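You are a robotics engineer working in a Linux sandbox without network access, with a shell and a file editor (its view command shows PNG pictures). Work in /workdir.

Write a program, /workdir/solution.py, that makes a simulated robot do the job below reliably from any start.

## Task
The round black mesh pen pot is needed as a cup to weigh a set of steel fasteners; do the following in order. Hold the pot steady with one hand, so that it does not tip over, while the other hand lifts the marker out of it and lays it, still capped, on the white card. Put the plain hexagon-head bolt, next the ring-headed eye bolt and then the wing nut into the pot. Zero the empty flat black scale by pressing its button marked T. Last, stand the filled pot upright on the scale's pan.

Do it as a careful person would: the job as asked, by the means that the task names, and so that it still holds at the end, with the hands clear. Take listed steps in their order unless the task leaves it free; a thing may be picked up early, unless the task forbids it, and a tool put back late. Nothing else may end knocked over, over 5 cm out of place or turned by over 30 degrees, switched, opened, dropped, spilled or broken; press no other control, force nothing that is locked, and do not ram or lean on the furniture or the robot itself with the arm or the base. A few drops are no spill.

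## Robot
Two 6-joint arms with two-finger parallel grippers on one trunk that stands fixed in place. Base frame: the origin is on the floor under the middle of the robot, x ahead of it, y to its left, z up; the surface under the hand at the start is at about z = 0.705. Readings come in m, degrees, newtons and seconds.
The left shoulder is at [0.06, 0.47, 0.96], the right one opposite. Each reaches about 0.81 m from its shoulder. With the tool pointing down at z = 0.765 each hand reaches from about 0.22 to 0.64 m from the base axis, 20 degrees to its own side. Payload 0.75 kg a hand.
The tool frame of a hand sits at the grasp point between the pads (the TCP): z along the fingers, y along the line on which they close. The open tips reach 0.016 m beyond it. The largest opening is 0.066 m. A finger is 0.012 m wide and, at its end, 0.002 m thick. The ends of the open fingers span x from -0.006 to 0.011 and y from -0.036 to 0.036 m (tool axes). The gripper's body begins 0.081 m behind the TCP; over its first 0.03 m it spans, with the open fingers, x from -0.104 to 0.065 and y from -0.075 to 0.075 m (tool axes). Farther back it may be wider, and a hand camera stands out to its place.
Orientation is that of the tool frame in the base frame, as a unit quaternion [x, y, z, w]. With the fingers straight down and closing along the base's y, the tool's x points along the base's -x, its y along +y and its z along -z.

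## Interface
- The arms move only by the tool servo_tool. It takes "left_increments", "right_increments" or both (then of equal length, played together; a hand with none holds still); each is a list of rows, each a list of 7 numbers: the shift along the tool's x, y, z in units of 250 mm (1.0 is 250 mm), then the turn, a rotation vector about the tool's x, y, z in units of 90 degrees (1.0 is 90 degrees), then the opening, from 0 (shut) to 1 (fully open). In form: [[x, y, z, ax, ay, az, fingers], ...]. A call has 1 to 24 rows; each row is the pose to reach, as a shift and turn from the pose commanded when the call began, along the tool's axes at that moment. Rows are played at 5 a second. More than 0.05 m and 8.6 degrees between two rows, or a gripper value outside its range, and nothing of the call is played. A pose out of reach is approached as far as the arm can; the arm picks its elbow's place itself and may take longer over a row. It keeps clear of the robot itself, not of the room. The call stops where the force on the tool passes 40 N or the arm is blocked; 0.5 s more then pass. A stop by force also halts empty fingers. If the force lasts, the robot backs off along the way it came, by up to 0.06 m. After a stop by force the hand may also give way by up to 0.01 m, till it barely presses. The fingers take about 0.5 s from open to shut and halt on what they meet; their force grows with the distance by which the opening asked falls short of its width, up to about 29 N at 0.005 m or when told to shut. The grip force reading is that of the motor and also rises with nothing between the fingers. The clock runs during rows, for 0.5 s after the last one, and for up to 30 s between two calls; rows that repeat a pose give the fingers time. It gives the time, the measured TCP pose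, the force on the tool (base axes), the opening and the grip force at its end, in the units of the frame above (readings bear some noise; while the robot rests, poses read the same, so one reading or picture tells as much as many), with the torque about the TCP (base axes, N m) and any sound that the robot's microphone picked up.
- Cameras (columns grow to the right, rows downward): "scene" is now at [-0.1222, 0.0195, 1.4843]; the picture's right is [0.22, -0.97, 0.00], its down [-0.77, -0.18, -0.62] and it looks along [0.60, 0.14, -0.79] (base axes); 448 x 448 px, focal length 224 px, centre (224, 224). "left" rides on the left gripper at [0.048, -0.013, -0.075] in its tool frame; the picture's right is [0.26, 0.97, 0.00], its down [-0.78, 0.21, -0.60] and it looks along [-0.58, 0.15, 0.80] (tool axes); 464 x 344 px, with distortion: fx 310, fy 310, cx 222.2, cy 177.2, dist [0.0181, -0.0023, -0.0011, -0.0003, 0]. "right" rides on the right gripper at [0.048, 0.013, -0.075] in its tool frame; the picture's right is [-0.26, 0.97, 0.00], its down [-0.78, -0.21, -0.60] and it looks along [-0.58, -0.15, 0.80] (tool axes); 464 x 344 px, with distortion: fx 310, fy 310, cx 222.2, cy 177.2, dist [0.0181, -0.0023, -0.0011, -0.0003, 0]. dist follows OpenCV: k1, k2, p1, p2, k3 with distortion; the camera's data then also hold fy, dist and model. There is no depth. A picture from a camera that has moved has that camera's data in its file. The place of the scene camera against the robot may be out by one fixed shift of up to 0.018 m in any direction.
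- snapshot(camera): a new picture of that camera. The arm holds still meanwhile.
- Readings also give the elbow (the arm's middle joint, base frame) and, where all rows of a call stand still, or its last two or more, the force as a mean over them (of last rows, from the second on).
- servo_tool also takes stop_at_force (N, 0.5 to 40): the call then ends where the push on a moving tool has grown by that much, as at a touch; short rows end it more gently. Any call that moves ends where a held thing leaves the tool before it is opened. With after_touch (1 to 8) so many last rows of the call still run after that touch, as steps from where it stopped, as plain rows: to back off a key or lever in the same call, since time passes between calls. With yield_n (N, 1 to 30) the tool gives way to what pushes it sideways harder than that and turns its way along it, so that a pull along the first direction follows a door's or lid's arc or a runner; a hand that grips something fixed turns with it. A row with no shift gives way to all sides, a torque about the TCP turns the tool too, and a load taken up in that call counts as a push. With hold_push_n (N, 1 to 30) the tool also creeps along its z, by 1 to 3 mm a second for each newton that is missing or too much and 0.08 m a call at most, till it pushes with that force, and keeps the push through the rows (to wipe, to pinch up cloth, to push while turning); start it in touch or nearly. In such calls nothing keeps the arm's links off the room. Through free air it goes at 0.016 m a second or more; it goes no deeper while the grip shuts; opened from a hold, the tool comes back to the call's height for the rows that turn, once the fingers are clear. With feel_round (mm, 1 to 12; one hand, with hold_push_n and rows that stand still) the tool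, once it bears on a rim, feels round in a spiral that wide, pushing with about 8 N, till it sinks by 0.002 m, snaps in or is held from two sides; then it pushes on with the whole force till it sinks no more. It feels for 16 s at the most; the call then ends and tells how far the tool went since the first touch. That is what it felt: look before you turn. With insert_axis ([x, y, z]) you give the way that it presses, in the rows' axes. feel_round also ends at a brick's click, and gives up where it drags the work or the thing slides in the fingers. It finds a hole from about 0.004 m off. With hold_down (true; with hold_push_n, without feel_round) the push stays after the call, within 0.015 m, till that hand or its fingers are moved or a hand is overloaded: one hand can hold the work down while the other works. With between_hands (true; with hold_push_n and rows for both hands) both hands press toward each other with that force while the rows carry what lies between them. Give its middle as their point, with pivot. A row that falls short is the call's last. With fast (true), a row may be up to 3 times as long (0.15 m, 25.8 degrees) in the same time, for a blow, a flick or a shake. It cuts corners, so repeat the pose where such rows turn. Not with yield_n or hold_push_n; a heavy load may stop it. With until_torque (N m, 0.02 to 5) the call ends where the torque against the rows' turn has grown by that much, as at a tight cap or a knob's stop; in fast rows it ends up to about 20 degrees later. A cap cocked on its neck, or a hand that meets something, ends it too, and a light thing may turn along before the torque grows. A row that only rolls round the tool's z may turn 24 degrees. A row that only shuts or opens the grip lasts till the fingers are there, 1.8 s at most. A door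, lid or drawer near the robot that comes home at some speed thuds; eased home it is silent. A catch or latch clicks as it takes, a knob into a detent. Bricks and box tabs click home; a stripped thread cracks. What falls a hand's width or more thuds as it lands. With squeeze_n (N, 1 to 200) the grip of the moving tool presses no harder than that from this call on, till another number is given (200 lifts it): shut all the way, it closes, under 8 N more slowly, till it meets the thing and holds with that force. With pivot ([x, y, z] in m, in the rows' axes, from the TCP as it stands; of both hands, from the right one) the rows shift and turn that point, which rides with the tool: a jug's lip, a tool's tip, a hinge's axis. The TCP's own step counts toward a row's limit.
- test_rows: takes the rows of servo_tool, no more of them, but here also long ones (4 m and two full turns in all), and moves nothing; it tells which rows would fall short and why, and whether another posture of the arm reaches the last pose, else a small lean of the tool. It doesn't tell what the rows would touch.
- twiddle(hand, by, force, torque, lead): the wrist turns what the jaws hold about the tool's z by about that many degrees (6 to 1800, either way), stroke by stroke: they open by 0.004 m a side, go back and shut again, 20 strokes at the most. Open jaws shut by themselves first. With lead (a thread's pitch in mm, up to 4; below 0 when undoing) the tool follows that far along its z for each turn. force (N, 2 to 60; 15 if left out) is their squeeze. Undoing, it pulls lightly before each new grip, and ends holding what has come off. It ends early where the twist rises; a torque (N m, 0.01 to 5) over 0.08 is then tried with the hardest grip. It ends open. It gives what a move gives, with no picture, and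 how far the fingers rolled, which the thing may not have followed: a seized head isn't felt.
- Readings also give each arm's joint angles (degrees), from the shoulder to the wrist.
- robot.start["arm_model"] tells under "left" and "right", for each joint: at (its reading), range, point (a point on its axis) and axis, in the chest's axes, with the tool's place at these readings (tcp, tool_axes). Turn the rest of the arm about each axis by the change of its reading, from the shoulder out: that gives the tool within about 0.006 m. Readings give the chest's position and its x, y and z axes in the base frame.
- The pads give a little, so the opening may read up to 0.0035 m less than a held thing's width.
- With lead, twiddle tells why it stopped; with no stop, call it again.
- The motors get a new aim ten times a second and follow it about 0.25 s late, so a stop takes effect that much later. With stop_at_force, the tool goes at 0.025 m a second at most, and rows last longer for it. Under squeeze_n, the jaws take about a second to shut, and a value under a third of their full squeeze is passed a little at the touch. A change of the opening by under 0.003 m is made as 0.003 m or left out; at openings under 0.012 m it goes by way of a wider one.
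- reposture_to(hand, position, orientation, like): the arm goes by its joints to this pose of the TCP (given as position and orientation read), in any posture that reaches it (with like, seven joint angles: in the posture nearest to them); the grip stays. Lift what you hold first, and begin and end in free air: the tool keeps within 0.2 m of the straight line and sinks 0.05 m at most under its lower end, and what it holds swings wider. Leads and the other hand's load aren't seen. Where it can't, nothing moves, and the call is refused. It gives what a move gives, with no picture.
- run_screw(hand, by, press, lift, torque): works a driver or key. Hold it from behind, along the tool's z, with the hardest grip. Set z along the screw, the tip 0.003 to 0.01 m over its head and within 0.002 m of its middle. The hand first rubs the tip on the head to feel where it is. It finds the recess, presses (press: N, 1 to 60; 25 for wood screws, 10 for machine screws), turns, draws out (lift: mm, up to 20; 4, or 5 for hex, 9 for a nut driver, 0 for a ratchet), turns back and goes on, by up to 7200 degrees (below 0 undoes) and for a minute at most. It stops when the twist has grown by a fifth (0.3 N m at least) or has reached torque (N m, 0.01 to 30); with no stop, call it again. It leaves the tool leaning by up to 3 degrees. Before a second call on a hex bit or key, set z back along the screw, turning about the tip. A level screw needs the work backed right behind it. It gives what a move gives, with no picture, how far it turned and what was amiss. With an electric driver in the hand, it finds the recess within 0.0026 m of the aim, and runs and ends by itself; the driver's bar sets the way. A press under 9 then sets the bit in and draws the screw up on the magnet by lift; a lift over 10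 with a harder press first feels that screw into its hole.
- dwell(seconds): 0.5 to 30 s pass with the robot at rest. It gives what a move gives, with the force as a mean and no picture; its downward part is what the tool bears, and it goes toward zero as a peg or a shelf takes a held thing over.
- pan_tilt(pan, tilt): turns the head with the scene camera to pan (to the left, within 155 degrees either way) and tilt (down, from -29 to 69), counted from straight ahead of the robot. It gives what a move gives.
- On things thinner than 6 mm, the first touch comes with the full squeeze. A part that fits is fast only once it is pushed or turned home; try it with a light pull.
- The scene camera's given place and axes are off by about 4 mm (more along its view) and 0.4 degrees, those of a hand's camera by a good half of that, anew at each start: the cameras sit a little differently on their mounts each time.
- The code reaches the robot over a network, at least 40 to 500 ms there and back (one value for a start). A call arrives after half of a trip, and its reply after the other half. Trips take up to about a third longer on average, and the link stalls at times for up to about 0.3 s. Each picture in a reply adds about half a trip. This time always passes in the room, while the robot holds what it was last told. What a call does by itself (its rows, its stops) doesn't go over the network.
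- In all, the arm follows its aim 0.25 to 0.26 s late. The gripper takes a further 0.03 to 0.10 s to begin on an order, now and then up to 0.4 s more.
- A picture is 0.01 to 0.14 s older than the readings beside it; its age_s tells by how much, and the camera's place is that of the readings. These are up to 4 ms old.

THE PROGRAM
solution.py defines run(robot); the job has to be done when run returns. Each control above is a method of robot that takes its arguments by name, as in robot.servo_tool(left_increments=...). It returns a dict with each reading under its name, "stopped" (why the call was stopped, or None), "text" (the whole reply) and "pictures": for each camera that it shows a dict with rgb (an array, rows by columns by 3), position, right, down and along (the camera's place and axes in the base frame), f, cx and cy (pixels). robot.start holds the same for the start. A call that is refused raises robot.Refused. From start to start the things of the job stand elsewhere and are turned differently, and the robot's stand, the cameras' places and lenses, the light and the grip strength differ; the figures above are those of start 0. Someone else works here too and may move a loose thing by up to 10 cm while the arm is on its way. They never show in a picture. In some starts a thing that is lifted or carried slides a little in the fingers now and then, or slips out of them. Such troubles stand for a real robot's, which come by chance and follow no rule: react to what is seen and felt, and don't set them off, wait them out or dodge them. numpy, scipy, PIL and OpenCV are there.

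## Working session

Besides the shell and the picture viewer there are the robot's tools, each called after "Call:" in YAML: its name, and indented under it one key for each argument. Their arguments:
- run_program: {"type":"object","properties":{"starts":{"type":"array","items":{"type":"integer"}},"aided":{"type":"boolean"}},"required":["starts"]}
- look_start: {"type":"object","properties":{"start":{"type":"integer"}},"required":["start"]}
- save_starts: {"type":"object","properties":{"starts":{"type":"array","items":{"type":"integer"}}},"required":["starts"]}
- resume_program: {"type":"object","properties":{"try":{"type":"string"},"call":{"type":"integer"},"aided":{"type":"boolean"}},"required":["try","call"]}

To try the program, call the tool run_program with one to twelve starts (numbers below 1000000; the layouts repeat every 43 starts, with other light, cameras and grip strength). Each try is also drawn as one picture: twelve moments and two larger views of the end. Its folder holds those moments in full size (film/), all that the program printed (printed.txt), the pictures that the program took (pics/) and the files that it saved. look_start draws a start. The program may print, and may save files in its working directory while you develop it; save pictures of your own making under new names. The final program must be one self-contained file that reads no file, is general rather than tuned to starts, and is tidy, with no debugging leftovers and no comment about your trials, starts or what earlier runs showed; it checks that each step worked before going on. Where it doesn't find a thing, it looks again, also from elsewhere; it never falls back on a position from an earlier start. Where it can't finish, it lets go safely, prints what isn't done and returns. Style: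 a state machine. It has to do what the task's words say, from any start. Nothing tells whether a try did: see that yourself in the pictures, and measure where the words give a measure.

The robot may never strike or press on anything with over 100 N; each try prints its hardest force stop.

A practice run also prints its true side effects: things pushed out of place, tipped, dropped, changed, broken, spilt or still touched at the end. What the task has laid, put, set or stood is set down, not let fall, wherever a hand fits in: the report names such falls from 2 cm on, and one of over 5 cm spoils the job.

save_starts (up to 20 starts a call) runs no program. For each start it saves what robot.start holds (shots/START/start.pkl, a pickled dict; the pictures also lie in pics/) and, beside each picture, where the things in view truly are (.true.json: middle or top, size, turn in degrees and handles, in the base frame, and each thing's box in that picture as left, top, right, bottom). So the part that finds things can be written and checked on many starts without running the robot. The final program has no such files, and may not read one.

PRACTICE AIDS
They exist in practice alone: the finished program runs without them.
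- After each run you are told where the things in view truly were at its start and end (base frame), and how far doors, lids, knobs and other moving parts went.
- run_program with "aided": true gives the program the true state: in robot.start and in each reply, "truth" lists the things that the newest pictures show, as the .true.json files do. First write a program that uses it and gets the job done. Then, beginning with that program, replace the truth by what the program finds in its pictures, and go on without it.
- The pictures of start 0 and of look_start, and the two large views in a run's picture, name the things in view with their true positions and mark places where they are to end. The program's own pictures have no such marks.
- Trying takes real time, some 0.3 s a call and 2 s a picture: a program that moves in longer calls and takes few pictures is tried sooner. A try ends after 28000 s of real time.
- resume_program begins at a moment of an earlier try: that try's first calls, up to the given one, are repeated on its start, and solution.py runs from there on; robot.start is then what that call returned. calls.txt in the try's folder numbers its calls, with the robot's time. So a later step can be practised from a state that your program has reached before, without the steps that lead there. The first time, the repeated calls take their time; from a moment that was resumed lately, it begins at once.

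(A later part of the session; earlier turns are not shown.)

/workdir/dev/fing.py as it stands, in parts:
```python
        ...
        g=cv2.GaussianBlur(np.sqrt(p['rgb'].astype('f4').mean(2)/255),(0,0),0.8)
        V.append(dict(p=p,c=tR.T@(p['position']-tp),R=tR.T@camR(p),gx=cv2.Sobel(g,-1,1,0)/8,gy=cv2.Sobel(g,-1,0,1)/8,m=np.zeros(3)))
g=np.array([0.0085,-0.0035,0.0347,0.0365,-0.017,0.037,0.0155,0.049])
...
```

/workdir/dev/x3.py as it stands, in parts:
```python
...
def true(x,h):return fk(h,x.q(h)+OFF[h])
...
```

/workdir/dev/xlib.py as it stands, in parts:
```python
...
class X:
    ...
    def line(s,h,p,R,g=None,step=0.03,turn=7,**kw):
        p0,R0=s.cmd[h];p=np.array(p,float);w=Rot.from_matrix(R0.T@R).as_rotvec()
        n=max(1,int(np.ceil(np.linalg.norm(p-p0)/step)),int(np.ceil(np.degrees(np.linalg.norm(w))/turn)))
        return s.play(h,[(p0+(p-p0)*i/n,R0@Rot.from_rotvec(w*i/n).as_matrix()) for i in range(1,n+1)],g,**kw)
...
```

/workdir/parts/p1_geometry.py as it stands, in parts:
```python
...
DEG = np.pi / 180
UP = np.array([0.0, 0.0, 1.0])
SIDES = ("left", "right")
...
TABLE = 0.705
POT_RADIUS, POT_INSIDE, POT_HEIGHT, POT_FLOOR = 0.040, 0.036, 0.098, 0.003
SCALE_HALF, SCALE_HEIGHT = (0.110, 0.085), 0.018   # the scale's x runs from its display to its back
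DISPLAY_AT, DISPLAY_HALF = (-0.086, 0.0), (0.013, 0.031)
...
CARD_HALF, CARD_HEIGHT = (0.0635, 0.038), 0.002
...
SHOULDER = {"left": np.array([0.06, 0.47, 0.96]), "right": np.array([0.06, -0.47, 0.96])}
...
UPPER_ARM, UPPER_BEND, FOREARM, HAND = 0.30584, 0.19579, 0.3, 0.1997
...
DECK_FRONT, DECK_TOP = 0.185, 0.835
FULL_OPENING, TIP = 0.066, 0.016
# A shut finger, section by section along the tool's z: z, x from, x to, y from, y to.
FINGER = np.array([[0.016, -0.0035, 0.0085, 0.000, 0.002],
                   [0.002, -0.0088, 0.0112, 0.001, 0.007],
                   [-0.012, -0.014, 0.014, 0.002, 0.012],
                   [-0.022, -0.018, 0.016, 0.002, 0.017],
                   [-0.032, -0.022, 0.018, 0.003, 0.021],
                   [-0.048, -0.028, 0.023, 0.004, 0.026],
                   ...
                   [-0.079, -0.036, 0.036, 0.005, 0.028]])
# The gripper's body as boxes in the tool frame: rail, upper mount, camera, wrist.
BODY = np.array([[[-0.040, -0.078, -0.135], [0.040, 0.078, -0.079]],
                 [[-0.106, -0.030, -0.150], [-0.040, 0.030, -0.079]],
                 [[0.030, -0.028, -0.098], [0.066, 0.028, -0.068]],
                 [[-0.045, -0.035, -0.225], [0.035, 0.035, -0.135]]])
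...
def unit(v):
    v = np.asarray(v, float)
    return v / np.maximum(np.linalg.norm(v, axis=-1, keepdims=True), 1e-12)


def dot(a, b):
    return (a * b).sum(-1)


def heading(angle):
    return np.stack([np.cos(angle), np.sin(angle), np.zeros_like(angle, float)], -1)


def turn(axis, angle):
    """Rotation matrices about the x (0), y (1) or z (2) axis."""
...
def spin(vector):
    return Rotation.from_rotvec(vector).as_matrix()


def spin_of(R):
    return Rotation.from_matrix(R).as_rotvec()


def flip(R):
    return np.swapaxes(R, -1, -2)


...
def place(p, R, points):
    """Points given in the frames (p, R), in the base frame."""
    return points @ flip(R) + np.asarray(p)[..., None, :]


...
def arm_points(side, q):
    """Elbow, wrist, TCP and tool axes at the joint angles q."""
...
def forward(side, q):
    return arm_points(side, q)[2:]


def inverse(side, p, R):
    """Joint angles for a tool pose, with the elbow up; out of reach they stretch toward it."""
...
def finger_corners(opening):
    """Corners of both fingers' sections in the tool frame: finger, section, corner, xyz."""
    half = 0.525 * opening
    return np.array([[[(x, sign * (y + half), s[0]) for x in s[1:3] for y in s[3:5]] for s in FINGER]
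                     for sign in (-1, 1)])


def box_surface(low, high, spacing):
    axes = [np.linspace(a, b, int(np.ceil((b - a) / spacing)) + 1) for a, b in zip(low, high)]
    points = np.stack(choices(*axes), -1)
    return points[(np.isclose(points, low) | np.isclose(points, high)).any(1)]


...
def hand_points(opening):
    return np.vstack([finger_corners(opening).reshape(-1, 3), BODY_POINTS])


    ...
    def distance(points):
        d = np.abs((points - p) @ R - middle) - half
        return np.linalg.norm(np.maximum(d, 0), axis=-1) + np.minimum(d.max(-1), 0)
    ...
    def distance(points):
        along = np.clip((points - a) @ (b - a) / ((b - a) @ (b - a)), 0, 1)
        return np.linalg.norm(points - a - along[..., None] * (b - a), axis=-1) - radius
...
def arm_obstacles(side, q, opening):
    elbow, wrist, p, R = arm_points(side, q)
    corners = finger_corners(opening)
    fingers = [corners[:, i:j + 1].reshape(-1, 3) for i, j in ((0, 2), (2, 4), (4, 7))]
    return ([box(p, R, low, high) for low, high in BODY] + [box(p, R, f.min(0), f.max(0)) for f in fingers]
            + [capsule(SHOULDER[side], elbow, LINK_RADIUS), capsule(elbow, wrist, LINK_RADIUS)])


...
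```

```bash
cd /workdir; python3 - <<'E'
s=open('parts/p1_geometry.py').read()
a=s.index('FINGER = np.array');b=s.index("# The gripper's body")
s=s[:a]+'''FINGER = np.array([[0.016, -0.002, 0.0085, 0.000, 0.003],
                   [0.004, -0.006, 0.011, 0.001, 0.008],
                   [-0.008, -0.010, 0.013, 0.002, 0.013],
                   [-0.020, -0.015, 0.0155, 0.003, 0.018],
                   [-0.032, -0.020, 0.018, 0.004, 0.022],
                   [-0.048, -0.027, 0.023, 0.005, 0.027],
                   [-0.060, -0.034, 0.034, 0.005, 0.029],
                   [-0.079, -0.036, 0.036, 0.005, 0.029]])
FINGER_END = np.array([0.003, 0.0, TIP])
# Edges of a fully open finger that stand out in its own camera's picture: from, to, toward the free side.
FINGER_EDGES = np.array([[(-0.0025, 0.0334, 0.0131), (-0.0131, 0.0362, -0.0164), (-1, -1, 0)],
                         [(0.0062, 0.0331, 0.0160), (0.0004, 0.0331, 0.0160), (0, -1, 0)],
                         [(0.0087, 0.0372, 0.0131), (0.0124, 0.0452, -0.0056), (1, 0, 1)]])
'''+s[b:]
s=s.replace("    half = 0.525 * opening\n","").replace("(y + half)","(y + opening / 2)")
open('parts/p1_geometry.py','w').write(s)
E
cat > parts/p2_views.py <<'E'

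# ---------------------------------------------------------------------------------------------
# Pictures
# ---------------------------------------------------------------------------------------------

class Camera:
    """What has been learnt of the errors in a camera's given place.

    A hand's camera is off by the offsets of its arm's joints and by a shift and a turn on its
    mount. The scene camera has only the latter.
    """

    def __init__(self, name):
        self.name = name
        self.errors = np.zeros(12)
        self.calibrated = False
        on_hand = name in SIDES
        self.spread = np.repeat([2.5 * DEG, 0.0025, 0.3 * DEG] if on_hand else [1, 0.012, 0.5 * DEG], [6, 3, 3])


class View:
    """A picture with its camera's place. Pixels that show the robot itself are marked blind."""

    def __init__(self, camera, picture, arms):
        self.camera = camera
        self.rgb = np.asarray(picture["rgb"])
        self.size = np.array(self.rgb.shape[1::-1])
        self.focal = np.array([picture["f"], picture.get("fy", picture["f"])], float)
        self.centre = np.array([picture["cx"], picture["cy"]], float)
        self.dist = np.asarray(picture.get("dist", np.zeros(5)), float)
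        axes = np.array([picture["right"], picture["down"], picture["along"]], float).T
        self.given = np.asarray(picture["position"], float), Rotation.from_matrix(axes).as_matrix()
        own = arms.get(camera.name)
        if own:
            p, R = own.read_pose()
            self.q, self.opening = inverse(own.side, p, R), own.width
            self.mount = (self.given[0] - p) @ R, R.T @ self.given[1]
        self.blind = self._robot_mask(arms)
        grey = self.rgb.astype(np.float32).mean(2)
        level = np.percentile(grey[~self.blind] if (~self.blind).sum() > 100 else grey, 75)
        self.shade = np.sqrt(grey / max(level, 40.0)).astype(np.float32)
        smooth = cv2.GaussianBlur(self.shade, (0, 0), 0.8)
        self.slope = [cv2.Sobel(smooth, -1, *order) / 8 for order in ((1, 0), (0, 1))]

    def pose(self, errors=None):
        """The camera's true place and axes, by the given errors or by those learnt so far."""
        e = self.camera.errors if errors is None else errors
        if self.camera.name not in SIDES:
            return self.given[0] + e[6:9], self.given[1] @ spin(e[9:])
        p, R = forward(self.camera.name, self.q + e[:6])
        return p + R @ (self.mount[0] + e[6:9]), R @ self.mount[1] @ spin(e[9:])

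    def project(self, points, pose=None):
        p, R = pose or self.pose()
        local = (points - p) @ R
        depth = np.maximum(local[..., 2], 1e-4)
        x, y = local[..., 0] / depth, local[..., 1] / depth
        k1, k2, p1, p2 = self.dist[:4]
        r2 = np.minimum(x * x + y * y, 3.0)
        gain = 1 + k1 * r2 + k2 * r2 * r2
        return self.centre + self.focal * np.stack([x * gain + 2 * p1 * x * y + p2 * (r2 + 2 * x * x),
                                                    y * gain + 2 * p2 * x * y + p1 * (r2 + 2 * y * y)], -1)

    def pixel_size(self, point):
        p, R = self.pose()
        return max((point - p) @ R[:, 2], 0.02) / self.focal[0]

    def clear(self, pixels):
        """Which pixels lie in the picture and off the robot."""
        inside = ((pixels >= 1) & (pixels <= self.size - 2)).all(-1)
        i = np.round(np.clip(pixels, 0, self.size - 1)).astype(int)
        return inside & ~self.blind[i[..., 1], i[..., 0]]

    def sees(self, points):
        return self.clear(self.project(points))

    def plan(self, image, grid, z):
        """The image as seen from above on the level z, and where it is valid."""
        pixels = np.clip(self.project(grid.points(z)), -9, 999).astype(np.float32)
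        top = cv2.remap(image, pixels[..., 0], pixels[..., 1], cv2.INTER_LINEAR, borderMode=cv2.BORDER_REPLICATE)
        return top, self.clear(pixels)

    def _robot_mask(self, arms):
        mask = np.zeros(self.rgb.shape[:2], np.uint8)
        p, R = self.pose()
        solids = [box_surface((0.0, -0.62, DECK_TOP - 0.02), (DECK_FRONT, 0.62, DECK_TOP), 0.05)]
        for arm in arms.values():
            elbow, wrist, tcp, axes = arm_points(arm.side, arm.q)
            for finger in finger_corners(arm.width):
                solids += [place(tcp, axes, finger[i:i + 2].reshape(-1, 3)) for i in range(len(FINGER) - 1)]
            if arm.side != self.camera.name:
                ball = box_surface([-0.03] * 3, [0.03] * 3, 0.06)
                solids += [place(tcp, axes, box_surface(low, high, 0.2)) for low, high in BODY]
                solids += [np.vstack([a + ball, b + ball]) for a, b in ((SHOULDER[arm.side], elbow), (elbow, wrist))]
        for solid in solids:
            local = (solid - p) @ R
            local = local[local[:, 2] > 0.002]
            if len(local) > 2:
                pixels = np.clip(self.centre + self.focal * local[:, :2] / local[:, 2:], -5000, 5000)
                cv2.fillConvexPoly(mask, cv2.convexHull(np.round(pixels).astype(np.int32)), 1)
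        border = 3 if self.camera.name not in SIDES else 7 if self.camera.calibrated else 18
        return cv2.dilate(mask, cv2.getStructuringElement(cv2.MORPH_ELLIPSE, (2 * border + 1,) * 2)) > 0


class Grid:
    """Square cells over a part of the table; rows run along x and columns along y."""

    def __init__(self, low, high, cell):
        self.low, self.cell = np.asarray(low, float)[:2], cell
        self.shape = tuple(np.ceil((np.asarray(high)[:2] - self.low) / cell).astype(int) + 1)

    @classmethod
    def around(cls, point, half, cell):
        return cls(point[:2] - half, point[:2] + half, cell)

    def points(self, z):
        x, y = np.meshgrid(*[self.low[k] + self.cell * np.arange(self.shape[k]) for k in (0, 1)], indexing="ij")
        return np.stack([x, y, np.full_like(x, z)], -1)

    def at(self, index):
        return self.low + self.cell * np.asarray(index, float)


WORK_AREA = (0.16, -0.50), (0.78, 0.50)


def sample(image, pixels):
    return map_coordinates(image, [pixels[..., 1], pixels[..., 0]], order=1, mode="nearest")


def find_edges(view, points, tangents, bright, reach, pose=None, image=None):
    """Look across each model edge for the steepest rise in brightness toward its bright side.

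    Gives which edges were in sight, which were found, the pixels found and the directions across.
    """
    pixels = view.project(points, pose)
    along = view.project(points + 1e-3 * tangents, pose) - pixels
    across = unit(along[:, ::-1] * (1, -1))
    across *= np.where(dot(view.project(points + 1e-3 * bright, pose) - pixels, across) < 0, -1, 1)[:, None]
    steps = np.arange(-reach, reach + 0.1, 0.25)
    track = pixels[:, None] + steps[:, None] * across[:, None]
    slope = view.slope if image is None else image
    rise = sample(slope[0], track) * across[:, :1] + sample(slope[1], track) * across[:, 1:]
    best = rise.argmax(1)
    seen = view.clear(track[:, ::4]).all(1) if image is None else np.ones(len(points), bool)
    found = seen & (rise.max(1) > 0.008) & (best > 0) & (best < len(steps) - 1)
    return seen, found, pixels + steps[best][:, None] * across, across


# ---------------------------------------------------------------------------------------------
# The scale, the card and the pot, found by their outlines
# ---------------------------------------------------------------------------------------------

class Thing:
    """Where a thing stands: the middle of its foot and its turn about the vertical."""

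    def __init__(self, name, xy, yaw, score=1.0):
        self.name, self.p, self.yaw, self.score = name, np.array([xy[0], xy[1], TABLE]), float(yaw), score

    @property
    def axes(self):
        return turn(2, self.yaw)

    def point(self, x, y, z=0.0):
        return self.p + self.axes @ (x, y, z)

    def shift_from(self, other):
        return np.linalg.norm(self.p - other.p)


def rectangle(middle, half, z, corner, spacing):
    """Points along the straight sides of a rectangle, with their outward normals."""
    points, normals = [], []
    for axis, sign in itertools.product((0, 1), (-1, 1)):
        span = half[1 - axis] - corner
        for t in np.linspace(-span, span, int(2 * span / spacing) + 1):
            normal = sign * np.eye(3)[axis]
            points.append(np.array([*middle, z]) + normal * half[axis] + t * np.eye(3)[1 - axis])
            normals.append(normal)
    return np.array(points), np.array(normals)


def ring(radius, z, count=48):
    normals = heading(np.linspace(0, 2 * np.pi, count, endpoint=False))
    return radius * normals + z * UP, normals


def outline(points, normals, brighter, facing):
    """One level outline. brighter: 1 outside, -1 inside. facing: 1 or -1 if it shows only on the
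    side toward or away from the camera, 0 if all round."""
    return {"points": points, "normals": normals, "brighter": brighter, "facing": facing}


OUTLINES = {
    "scale": [outline(*rectangle((0, 0), SCALE_HALF, SCALE_HEIGHT, 0.022, 0.007), 1, -1),
              outline(*rectangle(DISPLAY_AT, DISPLAY_HALF, SCALE_HEIGHT, 0.003, 0.004), -1, 0)],
    "card": [outline(*rectangle((0, 0), CARD_HALF, CARD_HEIGHT, 0.004, 0.006), -1, 0)],
    "pot": [outline(*ring(POT_RADIUS, POT_HEIGHT), 1, -1), outline(*ring(POT_RADIUS, 0.0), 1, 1)],
}
SEARCH_TURNS = {"scale": np.arange(0, 360, 4) * DEG, "card": np.arange(0, 180, 4) * DEG, "pot": [0.0]}


def outline_guesses(view, name, near=None, count=3):
    """The best few places for a thing, by how the picture's edges agree with its outlines."""
    cell = 0.003
    grid = Grid(np.subtract(WORK_AREA[0], 0.1), np.add(WORK_AREA[1], 0.1), cell) if near is None \
        else Grid.around(near, 0.27 if name == "scale" else 0.2, cell)
    blur = cv2.GaussianBlur(view.shade, (0, 0), 0.5 if view.camera.name not in SIDES else 1.2)
    fields = []
    for part in OUTLINES[name]:
        top, valid = view.plan(blur, grid, TABLE + part["points"][0, 2])
        top = cv2.GaussianBlur(top, (0, 0), 0.8)
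        slope = cv2.Sobel(top, -1, 0, 1) / 8 + 1j * cv2.Sobel(top, -1, 1, 0) / 8
        weak = 0.006 if name == "card" else 0.03
        fields.append(np.fft.fft2(slope / (np.abs(slope) + weak) * valid))
    best, best_yaw = np.full(grid.shape, -np.inf), np.zeros(grid.shape)
    for yaw in SEARCH_TURNS[name]:
        score = 0
        for part, field in zip(OUTLINES[name], fields):
            cells = np.round(place(np.zeros(3), turn(2, yaw), part["points"])[:, :2] / cell).astype(int)
            normals = part["normals"] @ turn(2, yaw).T * part["brighter"] / len(cells)
            kernel = np.zeros(grid.shape, np.complex64)
            np.add.at(kernel, (cells[:, 0], cells[:, 1]), normals[:, 0] + 1j * normals[:, 1])
            agreement = np.fft.ifft2(field * np.conj(np.fft.fft2(kernel))).real.astype(np.float32)
            if name == "pot" and not view.camera.calibrated:
                agreement = cv2.dilate(agreement, np.ones((3, 3), np.uint8))
            score = score + agreement / len(fields)
        best_yaw[score > best] = yaw
        best = np.maximum(best, score)
    guesses = []
    for _ in range(count):
        i = np.unravel_index(best.argmax(), grid.shape)
        guesses.append(Thing(name, grid.at(i), best_yaw[i], best[i]))
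        best[max(i[0] - 8, 0):i[0] + 9, max(i[1] - 8, 0):i[1] + 9] = -np.inf
    return guesses


class Sighting:
    """A thing's outlines fitted to the edges of one picture."""

    def __init__(self, view, guess):
        self.view = view
        parts = OUTLINES[guess.name]
        points, normals = (np.vstack([part[key] for part in parts]) for key in ("points", "normals"))
        counts = [len(part["points"]) for part in parts]
        brighter, facing = (np.repeat([part[key] for part in parts], counts) for key in ("brighter", "facing"))
        eye = view.pose()
        toward = dot(unit(eye[0] - place(guess.p, guess.axes, points)), normals @ guess.axes.T)
        shown = (facing == 0) | (facing * toward > 0.02)
        # Before calibration the thing may seem to float or lean, so the fit leaves that free.
        loose = not view.camera.calibrated and view.camera.name in SIDES
        spread = np.array([1, 1, 0.012, 0.05, 0.05, 1] if loose else [1, 1, 0.0005, 0.003, 0.003, 1])
        x = np.zeros(6)

        def posed(x):
            return guess.p + x[:3], spin(x[3:]) @ guess.axes

        def misses(x):
            return dot(view.project(place(*posed(x), points[found]), eye) - pixels[found], across[found])

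        rough = 0.005 / view.pixel_size(guess.p)
        for reach in (rough + 3 + 2 * loose, rough / 2 + 2.5, 2.5):
            p, R = posed(x)
            seen, found, pixels, across = find_edges(view, place(p, R, points), np.cross(UP, normals) @ R.T,
                                                     normals @ R.T * brighter[:, None], round(reach), eye)
            seen, found = seen & shown, found & shown
            x = least_squares(lambda x: np.r_[misses(x), x / spread], x, loss="cauchy", x_scale=0.01, max_nfev=25).x
        found[found] = np.abs(misses(x)) < max(1.2, 0.0008 / view.pixel_size(guess.p))
        self.points, self.pixels, self.across = points[found], pixels[found], across[found]
        self.thing = Thing(guess.name, guess.p + x[:3], guess.yaw + x[5], guess.score)
        splits = np.cumsum(counts)[:-1]
        self.shares = [f.sum() / max(s.sum(), 6) for f, s in zip(np.split(found, splits), np.split(seen, splits))]
        spans = normals[found, :2]
        self.firmness = np.linalg.eigvalsh(spans.T @ spans)[0] if found.any() else 0.0

E
cat > parts/p6_motion.py <<'E'

# ---------------------------------------------------------------------------------------------
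# Moving
# ---------------------------------------------------------------------------------------------

class Setback(Exception):
    """A step did not work; the state machine decides how to go on."""


class Arm:
    """One arm, moved in true coordinates: readings are corrected by the learnt joint offsets.

    The soft joints rest off their command. That difference (the lead) is kept through a move and
    trimmed by the readings afterwards.
    """

    def __init__(self, body, side):
        self.body, self.side = body, side
        self.camera = Camera(side)
        self.command = self.read_pose()
        self.order = self.width        # the opening that was last asked for
        self.load = np.zeros((0, 3))   # points of a held thing, in the tool frame
        self.droop = 0.0               # how much further the shoulder gives under a load

    def reading(self, name):
        return self.body.readings[f"{self.side}_{name}"]

    def read_pose(self):
        return np.array(self.reading("position")), Rotation.from_quat(self.reading("orientation")).as_matrix()

    @property
    def width(self):
        return float(self.reading("width"))

    @property
    def offsets(self):
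        return self.camera.errors[:6]

    @property
    def q(self):
        return inverse(self.side, *self.read_pose()) + self.offsets

    @property
    def pose(self):
        return forward(self.side, self.q)

    @property
    def lead(self):
        return inverse(self.side, *self.command) + self.offsets - self.q

    def points(self):
        return np.vstack([hand_points(max(self.width, self.order)), self.load])

    def obstacles(self):
        return arm_obstacles(self.side, self.q, self.width)

    def play(self, path, speed, rest=1, **options):
        """Command the joint angles of a path, in rows of at most `speed` metres. False if stopped."""
        corners = [inverse(self.side, *self.command)] + [q - self.offsets for q in path]
        fine = np.vstack([np.linspace(a, b, 2 + int(np.abs(b - a).max() / (0.25 * DEG)))[1:]
                          for a, b in zip(corners, corners[1:])])
        fine[:, 2] = np.maximum(fine[:, 2], UPPER_BEND + 8 * DEG)
        p, R = forward(self.side, np.vstack([corners[0], fine]))
        effort = np.cumsum(np.maximum(np.linalg.norm(np.diff(p, axis=0), axis=1) / speed,
                                      Rotation.from_matrix(flip(R[:-1]) @ R[1:]).magnitude() / (7.5 * DEG)))
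        marks = np.linspace(0, effort[-1], int(effort[-1]) + 2)[1:]
        rows = list(np.minimum(np.searchsorted(effort, marks), len(effort) - 1) + 1) + [-1] * rest
        while rows:
            batch, rows = rows[:24], rows[24:]
            p0, R0 = self.command
            increments = [[*map(float, (p[i] - p0) @ R0 / 0.25), *map(float, spin_of(R0.T @ R[i]) / (90 * DEG)),
                           float(np.clip(self.order / FULL_OPENING, 0, 1))] for i in batch]
            reply = self.body.call("servo_tool", **{f"{self.side}_increments": increments}, **options)
            self.command = p[batch[-1]], R[batch[-1]]
            if reply["stopped"] or f"{self.side} hand out of reach" in reply["text"]:
                self.command = self.read_pose()
                return False
        return True

    def lead_toward(self, q):
        """The lead for a move to q: the shoulder starts only once its slack is taken up."""
        lead, change = self.lead, q[1] - self.q[1]
        if change > 0.1 * DEG:
            lead[1] = max(lead[1], 0.1 * DEG - self.droop)
        elif change < -0.1 * DEG:
            lead[1] = min(lead[1], -0.9 * DEG - self.droop)
        return lead

    def swing(self, path, speed=0.035):
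        """Move by the joints through the given postures."""
        path = [q - (0, 0.4 * DEG + self.droop, 0, 0, 0, 0) for q in path]
        return self.play(path, speed, rest=2)

    def slide(self, p, R=None, speed=0.015, within=0.004, tries=4, **options):
        """Move in a straight line, then trim until the hand is within that distance. False if stopped."""
        p0, R0 = self.pose
        R = R0 if R is None else R
        t = np.linspace(0, 1, 9)[1:, None]
        path = inverse(self.side, p0 + t * (p - p0), R0 @ spin(t * spin_of(R0.T @ R)))
        goal = path[-1]
        if np.abs(np.diff(np.vstack([self.q, path]), axis=0)).max() > 40 * DEG:
            raise Setback(f"the {self.side} wrist cannot follow a straight line here")
        if not self.play(path + self.lead_toward(goal), speed, rest=2, **options):
            return False
        for _ in range(tries):
            if np.linalg.norm(self.pose[0] - p) < within:
                break
            if not self.play([self.q + 0.8 * (goal - self.q) + self.lead_toward(goal)], speed, rest=2, **options):
                return False
        return True

    def set_fingers(self, opening, **options):
        self.order = float(np.clip(opening, 0, FULL_OPENING))
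        self.play([inverse(self.side, *self.command) + self.offsets], 0.01, rest=3, **options)


class Body:
    """The robot with its latest readings."""

    def __init__(self, robot):
        self.robot = robot
        self.readings = dict(robot.start)
        self.sounds = []
        self.arms = {side: Arm(self, side) for side in SIDES}
        self.cameras = {"scene": Camera("scene"), **{side: arm.camera for side, arm in self.arms.items()}}

    def call(self, control, **arguments):
        reply = getattr(self.robot, control)(**arguments)
        self.readings.update(reply)
        self.sounds += [line for line in reply["text"].splitlines() if line.startswith("heard")]
        return reply

    def look(self, name):
        return View(self.cameras[name], self.call("snapshot", camera=name)["pictures"][name], self.arms)

    def other(self, arm):
        return self.arms[SIDES[1 - SIDES.index(arm.side)]]

E
cat > dev/off.py <<'E'
"""offline helpers: load the parts as a module, rebuild Views from logs"""
import glob,pickle,types,sys,numpy as np,cv2,json
np.set_printoptions(precision=3,suppress=True,linewidth=200)
S=types.ModuleType('S')
import linecache
for f in sorted(glob.glob('/workdir/parts/p*.py')):exec(compile(open(f).read(),f,'exec'),S.__dict__)
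class FakeRobot:
    def __init__(s,start):s.start=start
def start_views(n):
    d=pickle.load(open(f'/workdir/shots/{n}/start.pkl','rb'));b=S.Body(FakeRobot(d));T={}
    for c in['scene','left','right']:
        for t in json.load(open(f'/workdir/shots/{n}/pics/000_{c}.true.json'))['things']:T.setdefault(t['name'],t)
    return b,{c:S.View(b.cameras[c],d['pictures'][c],b.arms) for c in b.cameras},T
NAMES={'scale':'parts scale','card':'test card','pot':'pen pot','bolt':'bolt','eye bolt':'eye bolt','wing nut':'wing nut'}
def tyaw(name,t):return np.radians(t['yaw']+(90 if name=='scale' else 0))
E
cat > dev/t1.py <<'E'
from off import *
import time
for n in range(0,43):
    b,V,T=start_views(n);v=V['scene'];o=[]
    for name in('scale','card','pot'):
        t0=time.time();G=S.outline_guesses(v,name);t=T[NAMES[name]]
        e=[np.linalg.norm(g.p[:2]-t['centre'][:2]) for g in G];k=int(np.argmin(e));s=S.Sighting(v,G[k])
        dy=np.degrees(s.thing.yaw-tyaw(name,t));m=360 if name=='scale' else 180;dy=(dy+m/2)%m-m/2
        o.append(f"{name} k{k} {e[k]*1e3:3.0f}mm {dy*(name!='pot'):4.0f} {[round(float(g.score),2) for g in G[:2]]} {np.round(s.shares,1)}")
    print(n,' | '.join(o))
E
python3 dev/t1.py
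```

```text
0 scale k0  13mm   -1 [0.8, 0.45] [1. 1.] | card k0 219mm   73 [0.5, 0.5] [0.5] | pot k0  19mm   -0 [0.52, 0.36] [1. 1.]
1 scale k0  11mm -179 [0.43, 0.37] [1.  0.4] | card k0 157mm   32 [0.5, 0.49] [0.5] | pot k0   7mm    0 [0.57, 0.35] [1. 1.]
2 scale k0   8mm    0 [0.76, 0.46] [1. 1.] | card k0   8mm    0 [0.58, 0.48] [1.] | pot k0  13mm   -0 [0.48, 0.32] [1. 1.]
3 scale k0   7mm    0 [0.48, 0.39] [1. 1.] | card k0   6mm   -0 [0.79, 0.58] [1.] | pot k0   7mm    0 [0.59, 0.33] [1. 1.]
4 scale k1   9mm    0 [0.39, 0.38] [1.  0.7] | card k0  11mm    0 [0.9, 0.61] [1.] | pot k0  11mm    0 [0.61, 0.36] [1. 1.]
5 scale k0  11mm   -0 [0.81, 0.47] [1. 1.] | card k1 350mm   90 [0.51, 0.49] [0.5] | pot k0  13mm   -0 [0.51, 0.35] [1. 1.]
6 scale k0   6mm   -1 [0.82, 0.47] [1. 1.] | card k0 212mm   40 [0.49, 0.48] [0.3] | pot k0   6mm    0 [0.55, 0.4] [1. 1.]
7 scale k0  17mm   -0 [0.48, 0.36] [1. 1.] | card k0  15mm   -1 [0.77, 0.53] [1.] | pot k0  13mm    0 [0.56, 0.37] [1. 1.]
8 scale k0   8mm   -0 [0.81, 0.46] [1. 1.] | card k1 484mm   80 [0.56, 0.55] [0.7] | pot k0  10mm    0 [0.51, 0.38] [1. 1.]
9 scale k0  11mm   -0 [0.83, 0.48] [1. 1.] | card k0  10mm   -0 [0.55, 0.49] [1.] | pot k0  12mm    0 [0.53, 0.41] [1. 1.]
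10 scale k1  16mm  180 [0.41, 0.4] [1.  0.4] | card k0  11mm   -0 [0.86, 0.51] [1.] | pot k0  14mm    0 [0.59, 0.37] [1. 1.]
11 scale k0  13mm    1 [0.41, 0.39] [1. 1.] | card k0  14mm   -0 [0.92, 0.53] [1.] | pot k0  13mm    0 [0.6, 0.39] [1. 1.]
12 scale k0  13mm   -0 [0.82, 0.47] [1. 1.] | card k0 549mm  -73 [0.49, 0.48] [0.6] | pot k0  11mm   -0 [0.52, 0.36] [1. 1.]
13 scale k0  20mm -180 [0.4, 0.39] [1.  0.4] | card k0  14mm   -0 [0.93, 0.59] [1.] | pot k0  15mm    0 [0.48, 0.38] [1. 1.]
14 scale k0  15mm  180 [0.41, 0.39] [1.  0.4] | card k0   9mm   -0 [0.66, 0.52] [1.] | pot k0   9mm    0 [0.57, 0.37] [1. 1.]
15 scale k0  16mm    0 [0.82, 0.48] [1. 1.] | card k0  18mm   -0 [0.65, 0.52] [1.] | pot k0  19mm   -0 [0.45, 0.35] [1. 1.]
16 scale k0  16mm   -1 [0.78, 0.45] [1. 1.] | card k1 377mm   46 [0.45, 0.45] [0.4] | pot k0  11mm   -0 [0.51, 0.35] [1. 1.]
17 scale k0  12mm -180 [0.39, 0.35] [1.  0.4] | card k0   9mm   -1 [0.79, 0.52] [1.] | pot k0  13mm    0 [0.56, 0.3] [1. 1.]
18 scale k0   9mm   -1 [0.77, 0.45] [1. 1.] | card k0   9mm    0 [0.54, 0.52] [1.] | pot k0  12mm   -0 [0.53, 0.39] [1. 1.]
19 scale k2  17mm -179 [0.43, 0.41] [1.  0.4] | card k0   8mm   -0 [0.88, 0.61] [1.] | pot k0  11mm    0 [0.61, 0.35] [1. 1.]
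20 scale k0  16mm    0 [0.47, 0.38] [1. 1.] | card k0  20mm   -1 [0.71, 0.53] [1.] | pot k0  13mm    0 [0.63, 0.35] [1. 1.]
21 scale k0  12mm   -1 [0.83, 0.47] [1. 1.] | card k2  14mm    1 [0.57, 0.5] [1.] | pot k0  14mm   -0 [0.52, 0.37] [1. 1.]
22 scale k2  18mm   -5 [0.78, 0.44] [0.5 0.7] | card k0  17mm   -2 [0.55, 0.5] [1.] | pot k0  13mm   -0 [0.49, 0.33] [1. 1.]
23 scale k0  19mm   -1 [0.77, 0.43] [1. 1.] | card k0  19mm    1 [0.63, 0.5] [1.] | pot k0  21mm    0 [0.49, 0.36] [1. 1.]
24 scale k2  10mm   -0 [0.78, 0.45] [0.2 1. ] | card k1  23mm    1 [0.46, 0.45] [1.] | pot k0  23mm   -0 [0.5, 0.29] [1. 1.]
25 scale k0   8mm   -1 [0.76, 0.45] [1. 1.] | card k1 481mm   67 [0.5, 0.45] [0.5] | pot k0   9mm   -0 [0.49, 0.34] [1. 1.]
26 scale k0  21mm    1 [0.59, 0.39] [1. 1.] | card k0  21mm    0 [0.92, 0.57] [1.] | pot k0  22mm    0 [0.59, 0.33] [1. 1.]
27 scale k0  12mm   -1 [0.76, 0.42] [1. 1.] | card k0  13mm   -1 [0.89, 0.55] [1.] | pot k0  14mm   -0 [0.51, 0.31] [1. 1.]
28 scale k0  14mm   -1 [0.47, 0.4] [1. 1.] | card k2 228mm   80 [0.53, 0.51] [0.6] | pot k0  14mm    0 [0.6, 0.36] [1. 1.]
29 scale k0  11mm   -1 [0.8, 0.45] [1. 1.] | card k0   7mm   -1 [0.62, 0.49] [1.] | pot k0  11mm   -0 [0.53, 0.32] [1. 1.]
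30 scale k0   6mm   -1 [0.79, 0.45] [1. 1.] | card k0   6mm    0 [0.9, 0.6] [1.] | pot k0   9mm   -0 [0.51, 0.37] [1. 1.]
31 scale k0   7mm   -1 [0.81, 0.45] [1. 1.] | card k0  11mm    0 [0.87, 0.52] [1.] | pot k0   6mm   -0 [0.51, 0.32] [1. 1.]
32 scale k0  14mm    1 [0.48, 0.4] [1. 1.] | card k0  15mm    1 [0.85, 0.58] [1.] | pot k0  16mm    0 [0.6, 0.36] [1. 1.]
33 scale k0   8mm   -0 [0.81, 0.48] [1. 1.] | card k2 381mm  -58 [0.48, 0.47] [0.5] | pot k0   3mm   -0 [0.49, 0.35] [1. 1.]
34 scale k0   9mm   -0 [0.8, 0.45] [1. 1.] | card k1 376mm  -74 [0.5, 0.49] [0.4] | pot k0  16mm   -0 [0.54, 0.36] [1. 1.]
35 scale k0  13mm -179 [0.42, 0.37] [1.  0.4] | card k0 505mm    1 [0.52, 0.51] [0.7] | pot k0  10mm    0 [0.58, 0.31] [1. 1.]
36 scale k0   1mm    1 [0.47, 0.37] [1. 1.] | card k0   3mm    0 [0.62, 0.53] [1.] | pot k0   4mm    0 [0.56, 0.33] [1. 1.]
37 scale k0  17mm   -1 [0.79, 0.46] [1. 1.] | card k0  18mm   -1 [0.63, 0.5] [1.] | pot k0  18mm   -0 [0.57, 0.39] [1. 1.]
38 scale k0  14mm    0 [0.8, 0.46] [1. 1.] | card k0  19mm   -1 [0.6, 0.49] [1.] | pot k0  19mm   -0 [0.48, 0.4] [1. 1.]
39 scale k0  13mm   -1 [0.8, 0.46] [1. 1.] | card k2 442mm  -89 [0.52, 0.49] [0.5] | pot k0  13mm   -0 [0.54, 0.33] [1. 1.]
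40 scale k0   4mm    0 [0.43, 0.37] [1. 1.] | card k0   5mm   -0 [0.88, 0.5] [1.] | pot k0   4mm    0 [0.57, 0.31] [1. 1.]
41 scale k0  12mm   -1 [0.81, 0.46] [1. 1.] | card k0  13mm   -1 [0.82, 0.58] [1.] | pot k0  13mm   -0 [0.51, 0.35] [1. 1.]
42 scale k0  13mm    0 [0.58, 0.4] [1. 1.] | card k0  14mm   -0 [0.92, 0.56] [1.] | pot k0  16mm    0 [0.59, 0.35] [1. 1.]
```

```bash
cd /workdir; ls -la . parts dev; wc -l parts/*
```

```text
.:
total 48
drwxr-xr-x  8 agent agent 4096 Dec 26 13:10 .
drwxr-xr-x 22 root  root  4096 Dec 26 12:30 ..
drwxr-xr-x  2 agent agent 4096 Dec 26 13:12 dev
drwxr-xr-x  2 agent agent 4096 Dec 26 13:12 parts
drwxr-xr-x  2 agent agent 4096 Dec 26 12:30 pics
drwxr-xr-x  7 agent agent 4096 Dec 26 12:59 runs
drwxr-xr-x 45 agent agent 4096 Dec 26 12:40 shots
-rw-r--r--  1 agent agent 8516 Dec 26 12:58 solution.py
drwxr-xr-x  3 agent agent 4096 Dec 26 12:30 start0

dev:
total 14556
drwxr-xr-x 2 agent agent    4096 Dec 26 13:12 .
drwxr-xr-x 8 agent agent    4096 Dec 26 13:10 ..
-rw-r--r-- 1 agent agent    4070 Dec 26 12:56 cal.py
-rw-r--r-- 1 agent agent    1431 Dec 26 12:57 cal2.py
-rw-r--r-- 1 agent agent    1423 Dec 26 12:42 err0.py
-rw-r--r-- 1 agent agent    1289 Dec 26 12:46 f1.py
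-rw-r--r-- 1 agent agent    2535 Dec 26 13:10 fing.py
-rw-r--r-- 1 agent agent     599 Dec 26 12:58 fr.py
-rw-r--r-- 1 agent agent    1335 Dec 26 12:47 kin.py
-rw-r--r-- 1 agent agent 3815445 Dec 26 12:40 m0.png
-rw-r--r-- 1 agent agent 2727771 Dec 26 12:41 m1.png
-rw-r--r-- 1 agent agent 2594755 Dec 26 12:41 m2.png
-rw-r--r-- 1 agent agent     410 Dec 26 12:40 mont.py
-rw-r--r-- 1 agent agent 2919568 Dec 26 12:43 o.png
-rw-r--r-- 1 agent agent     928 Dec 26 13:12 off.py
-rw-r--r-- 1 agent agent    1116 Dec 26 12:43 ortho.py
-rw-r--r-- 1 agent agent 2750514 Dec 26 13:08 s.png
-rw-r--r-- 1 agent agent     750 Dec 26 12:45 sheet.py
-rw-r--r-- 1 agent agent    1092 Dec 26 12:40 summ.py
-rw-r--r-- 1 agent agent     572 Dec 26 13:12 t1.py
-rw-r--r-- 1 agent agent    2049 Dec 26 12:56 vis.py
-rw-r--r-- 1 agent agent    1540 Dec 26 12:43 x1.py
-rw-r--r-- 1 agent agent    1048 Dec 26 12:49 x2.py
-rw-r--r-- 1 agent agent    4511 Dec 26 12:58 x3.py
-rw-r--r-- 1 agent agent    4005 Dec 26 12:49 xlib.py
-rw-r--r-- 1 agent agent     263 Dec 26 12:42 zoom.py

parts:
total 44
drwxr-xr-x 2 agent agent  4096 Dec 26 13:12 .
drwxr-xr-x 8 agent agent  4096 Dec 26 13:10 ..
-rw-r--r-- 1 agent agent  9236 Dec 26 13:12 p1_geometry.py
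-rw-r--r-- 1 agent agent 13585 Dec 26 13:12 p2_views.py
-rw-r--r-- 1 agent agent  5949 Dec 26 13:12 p6_motion.py
  231 parts/p1_geometry.py
  275 parts/p2_views.py
  138 parts/p6_motion.py
  644 total
```

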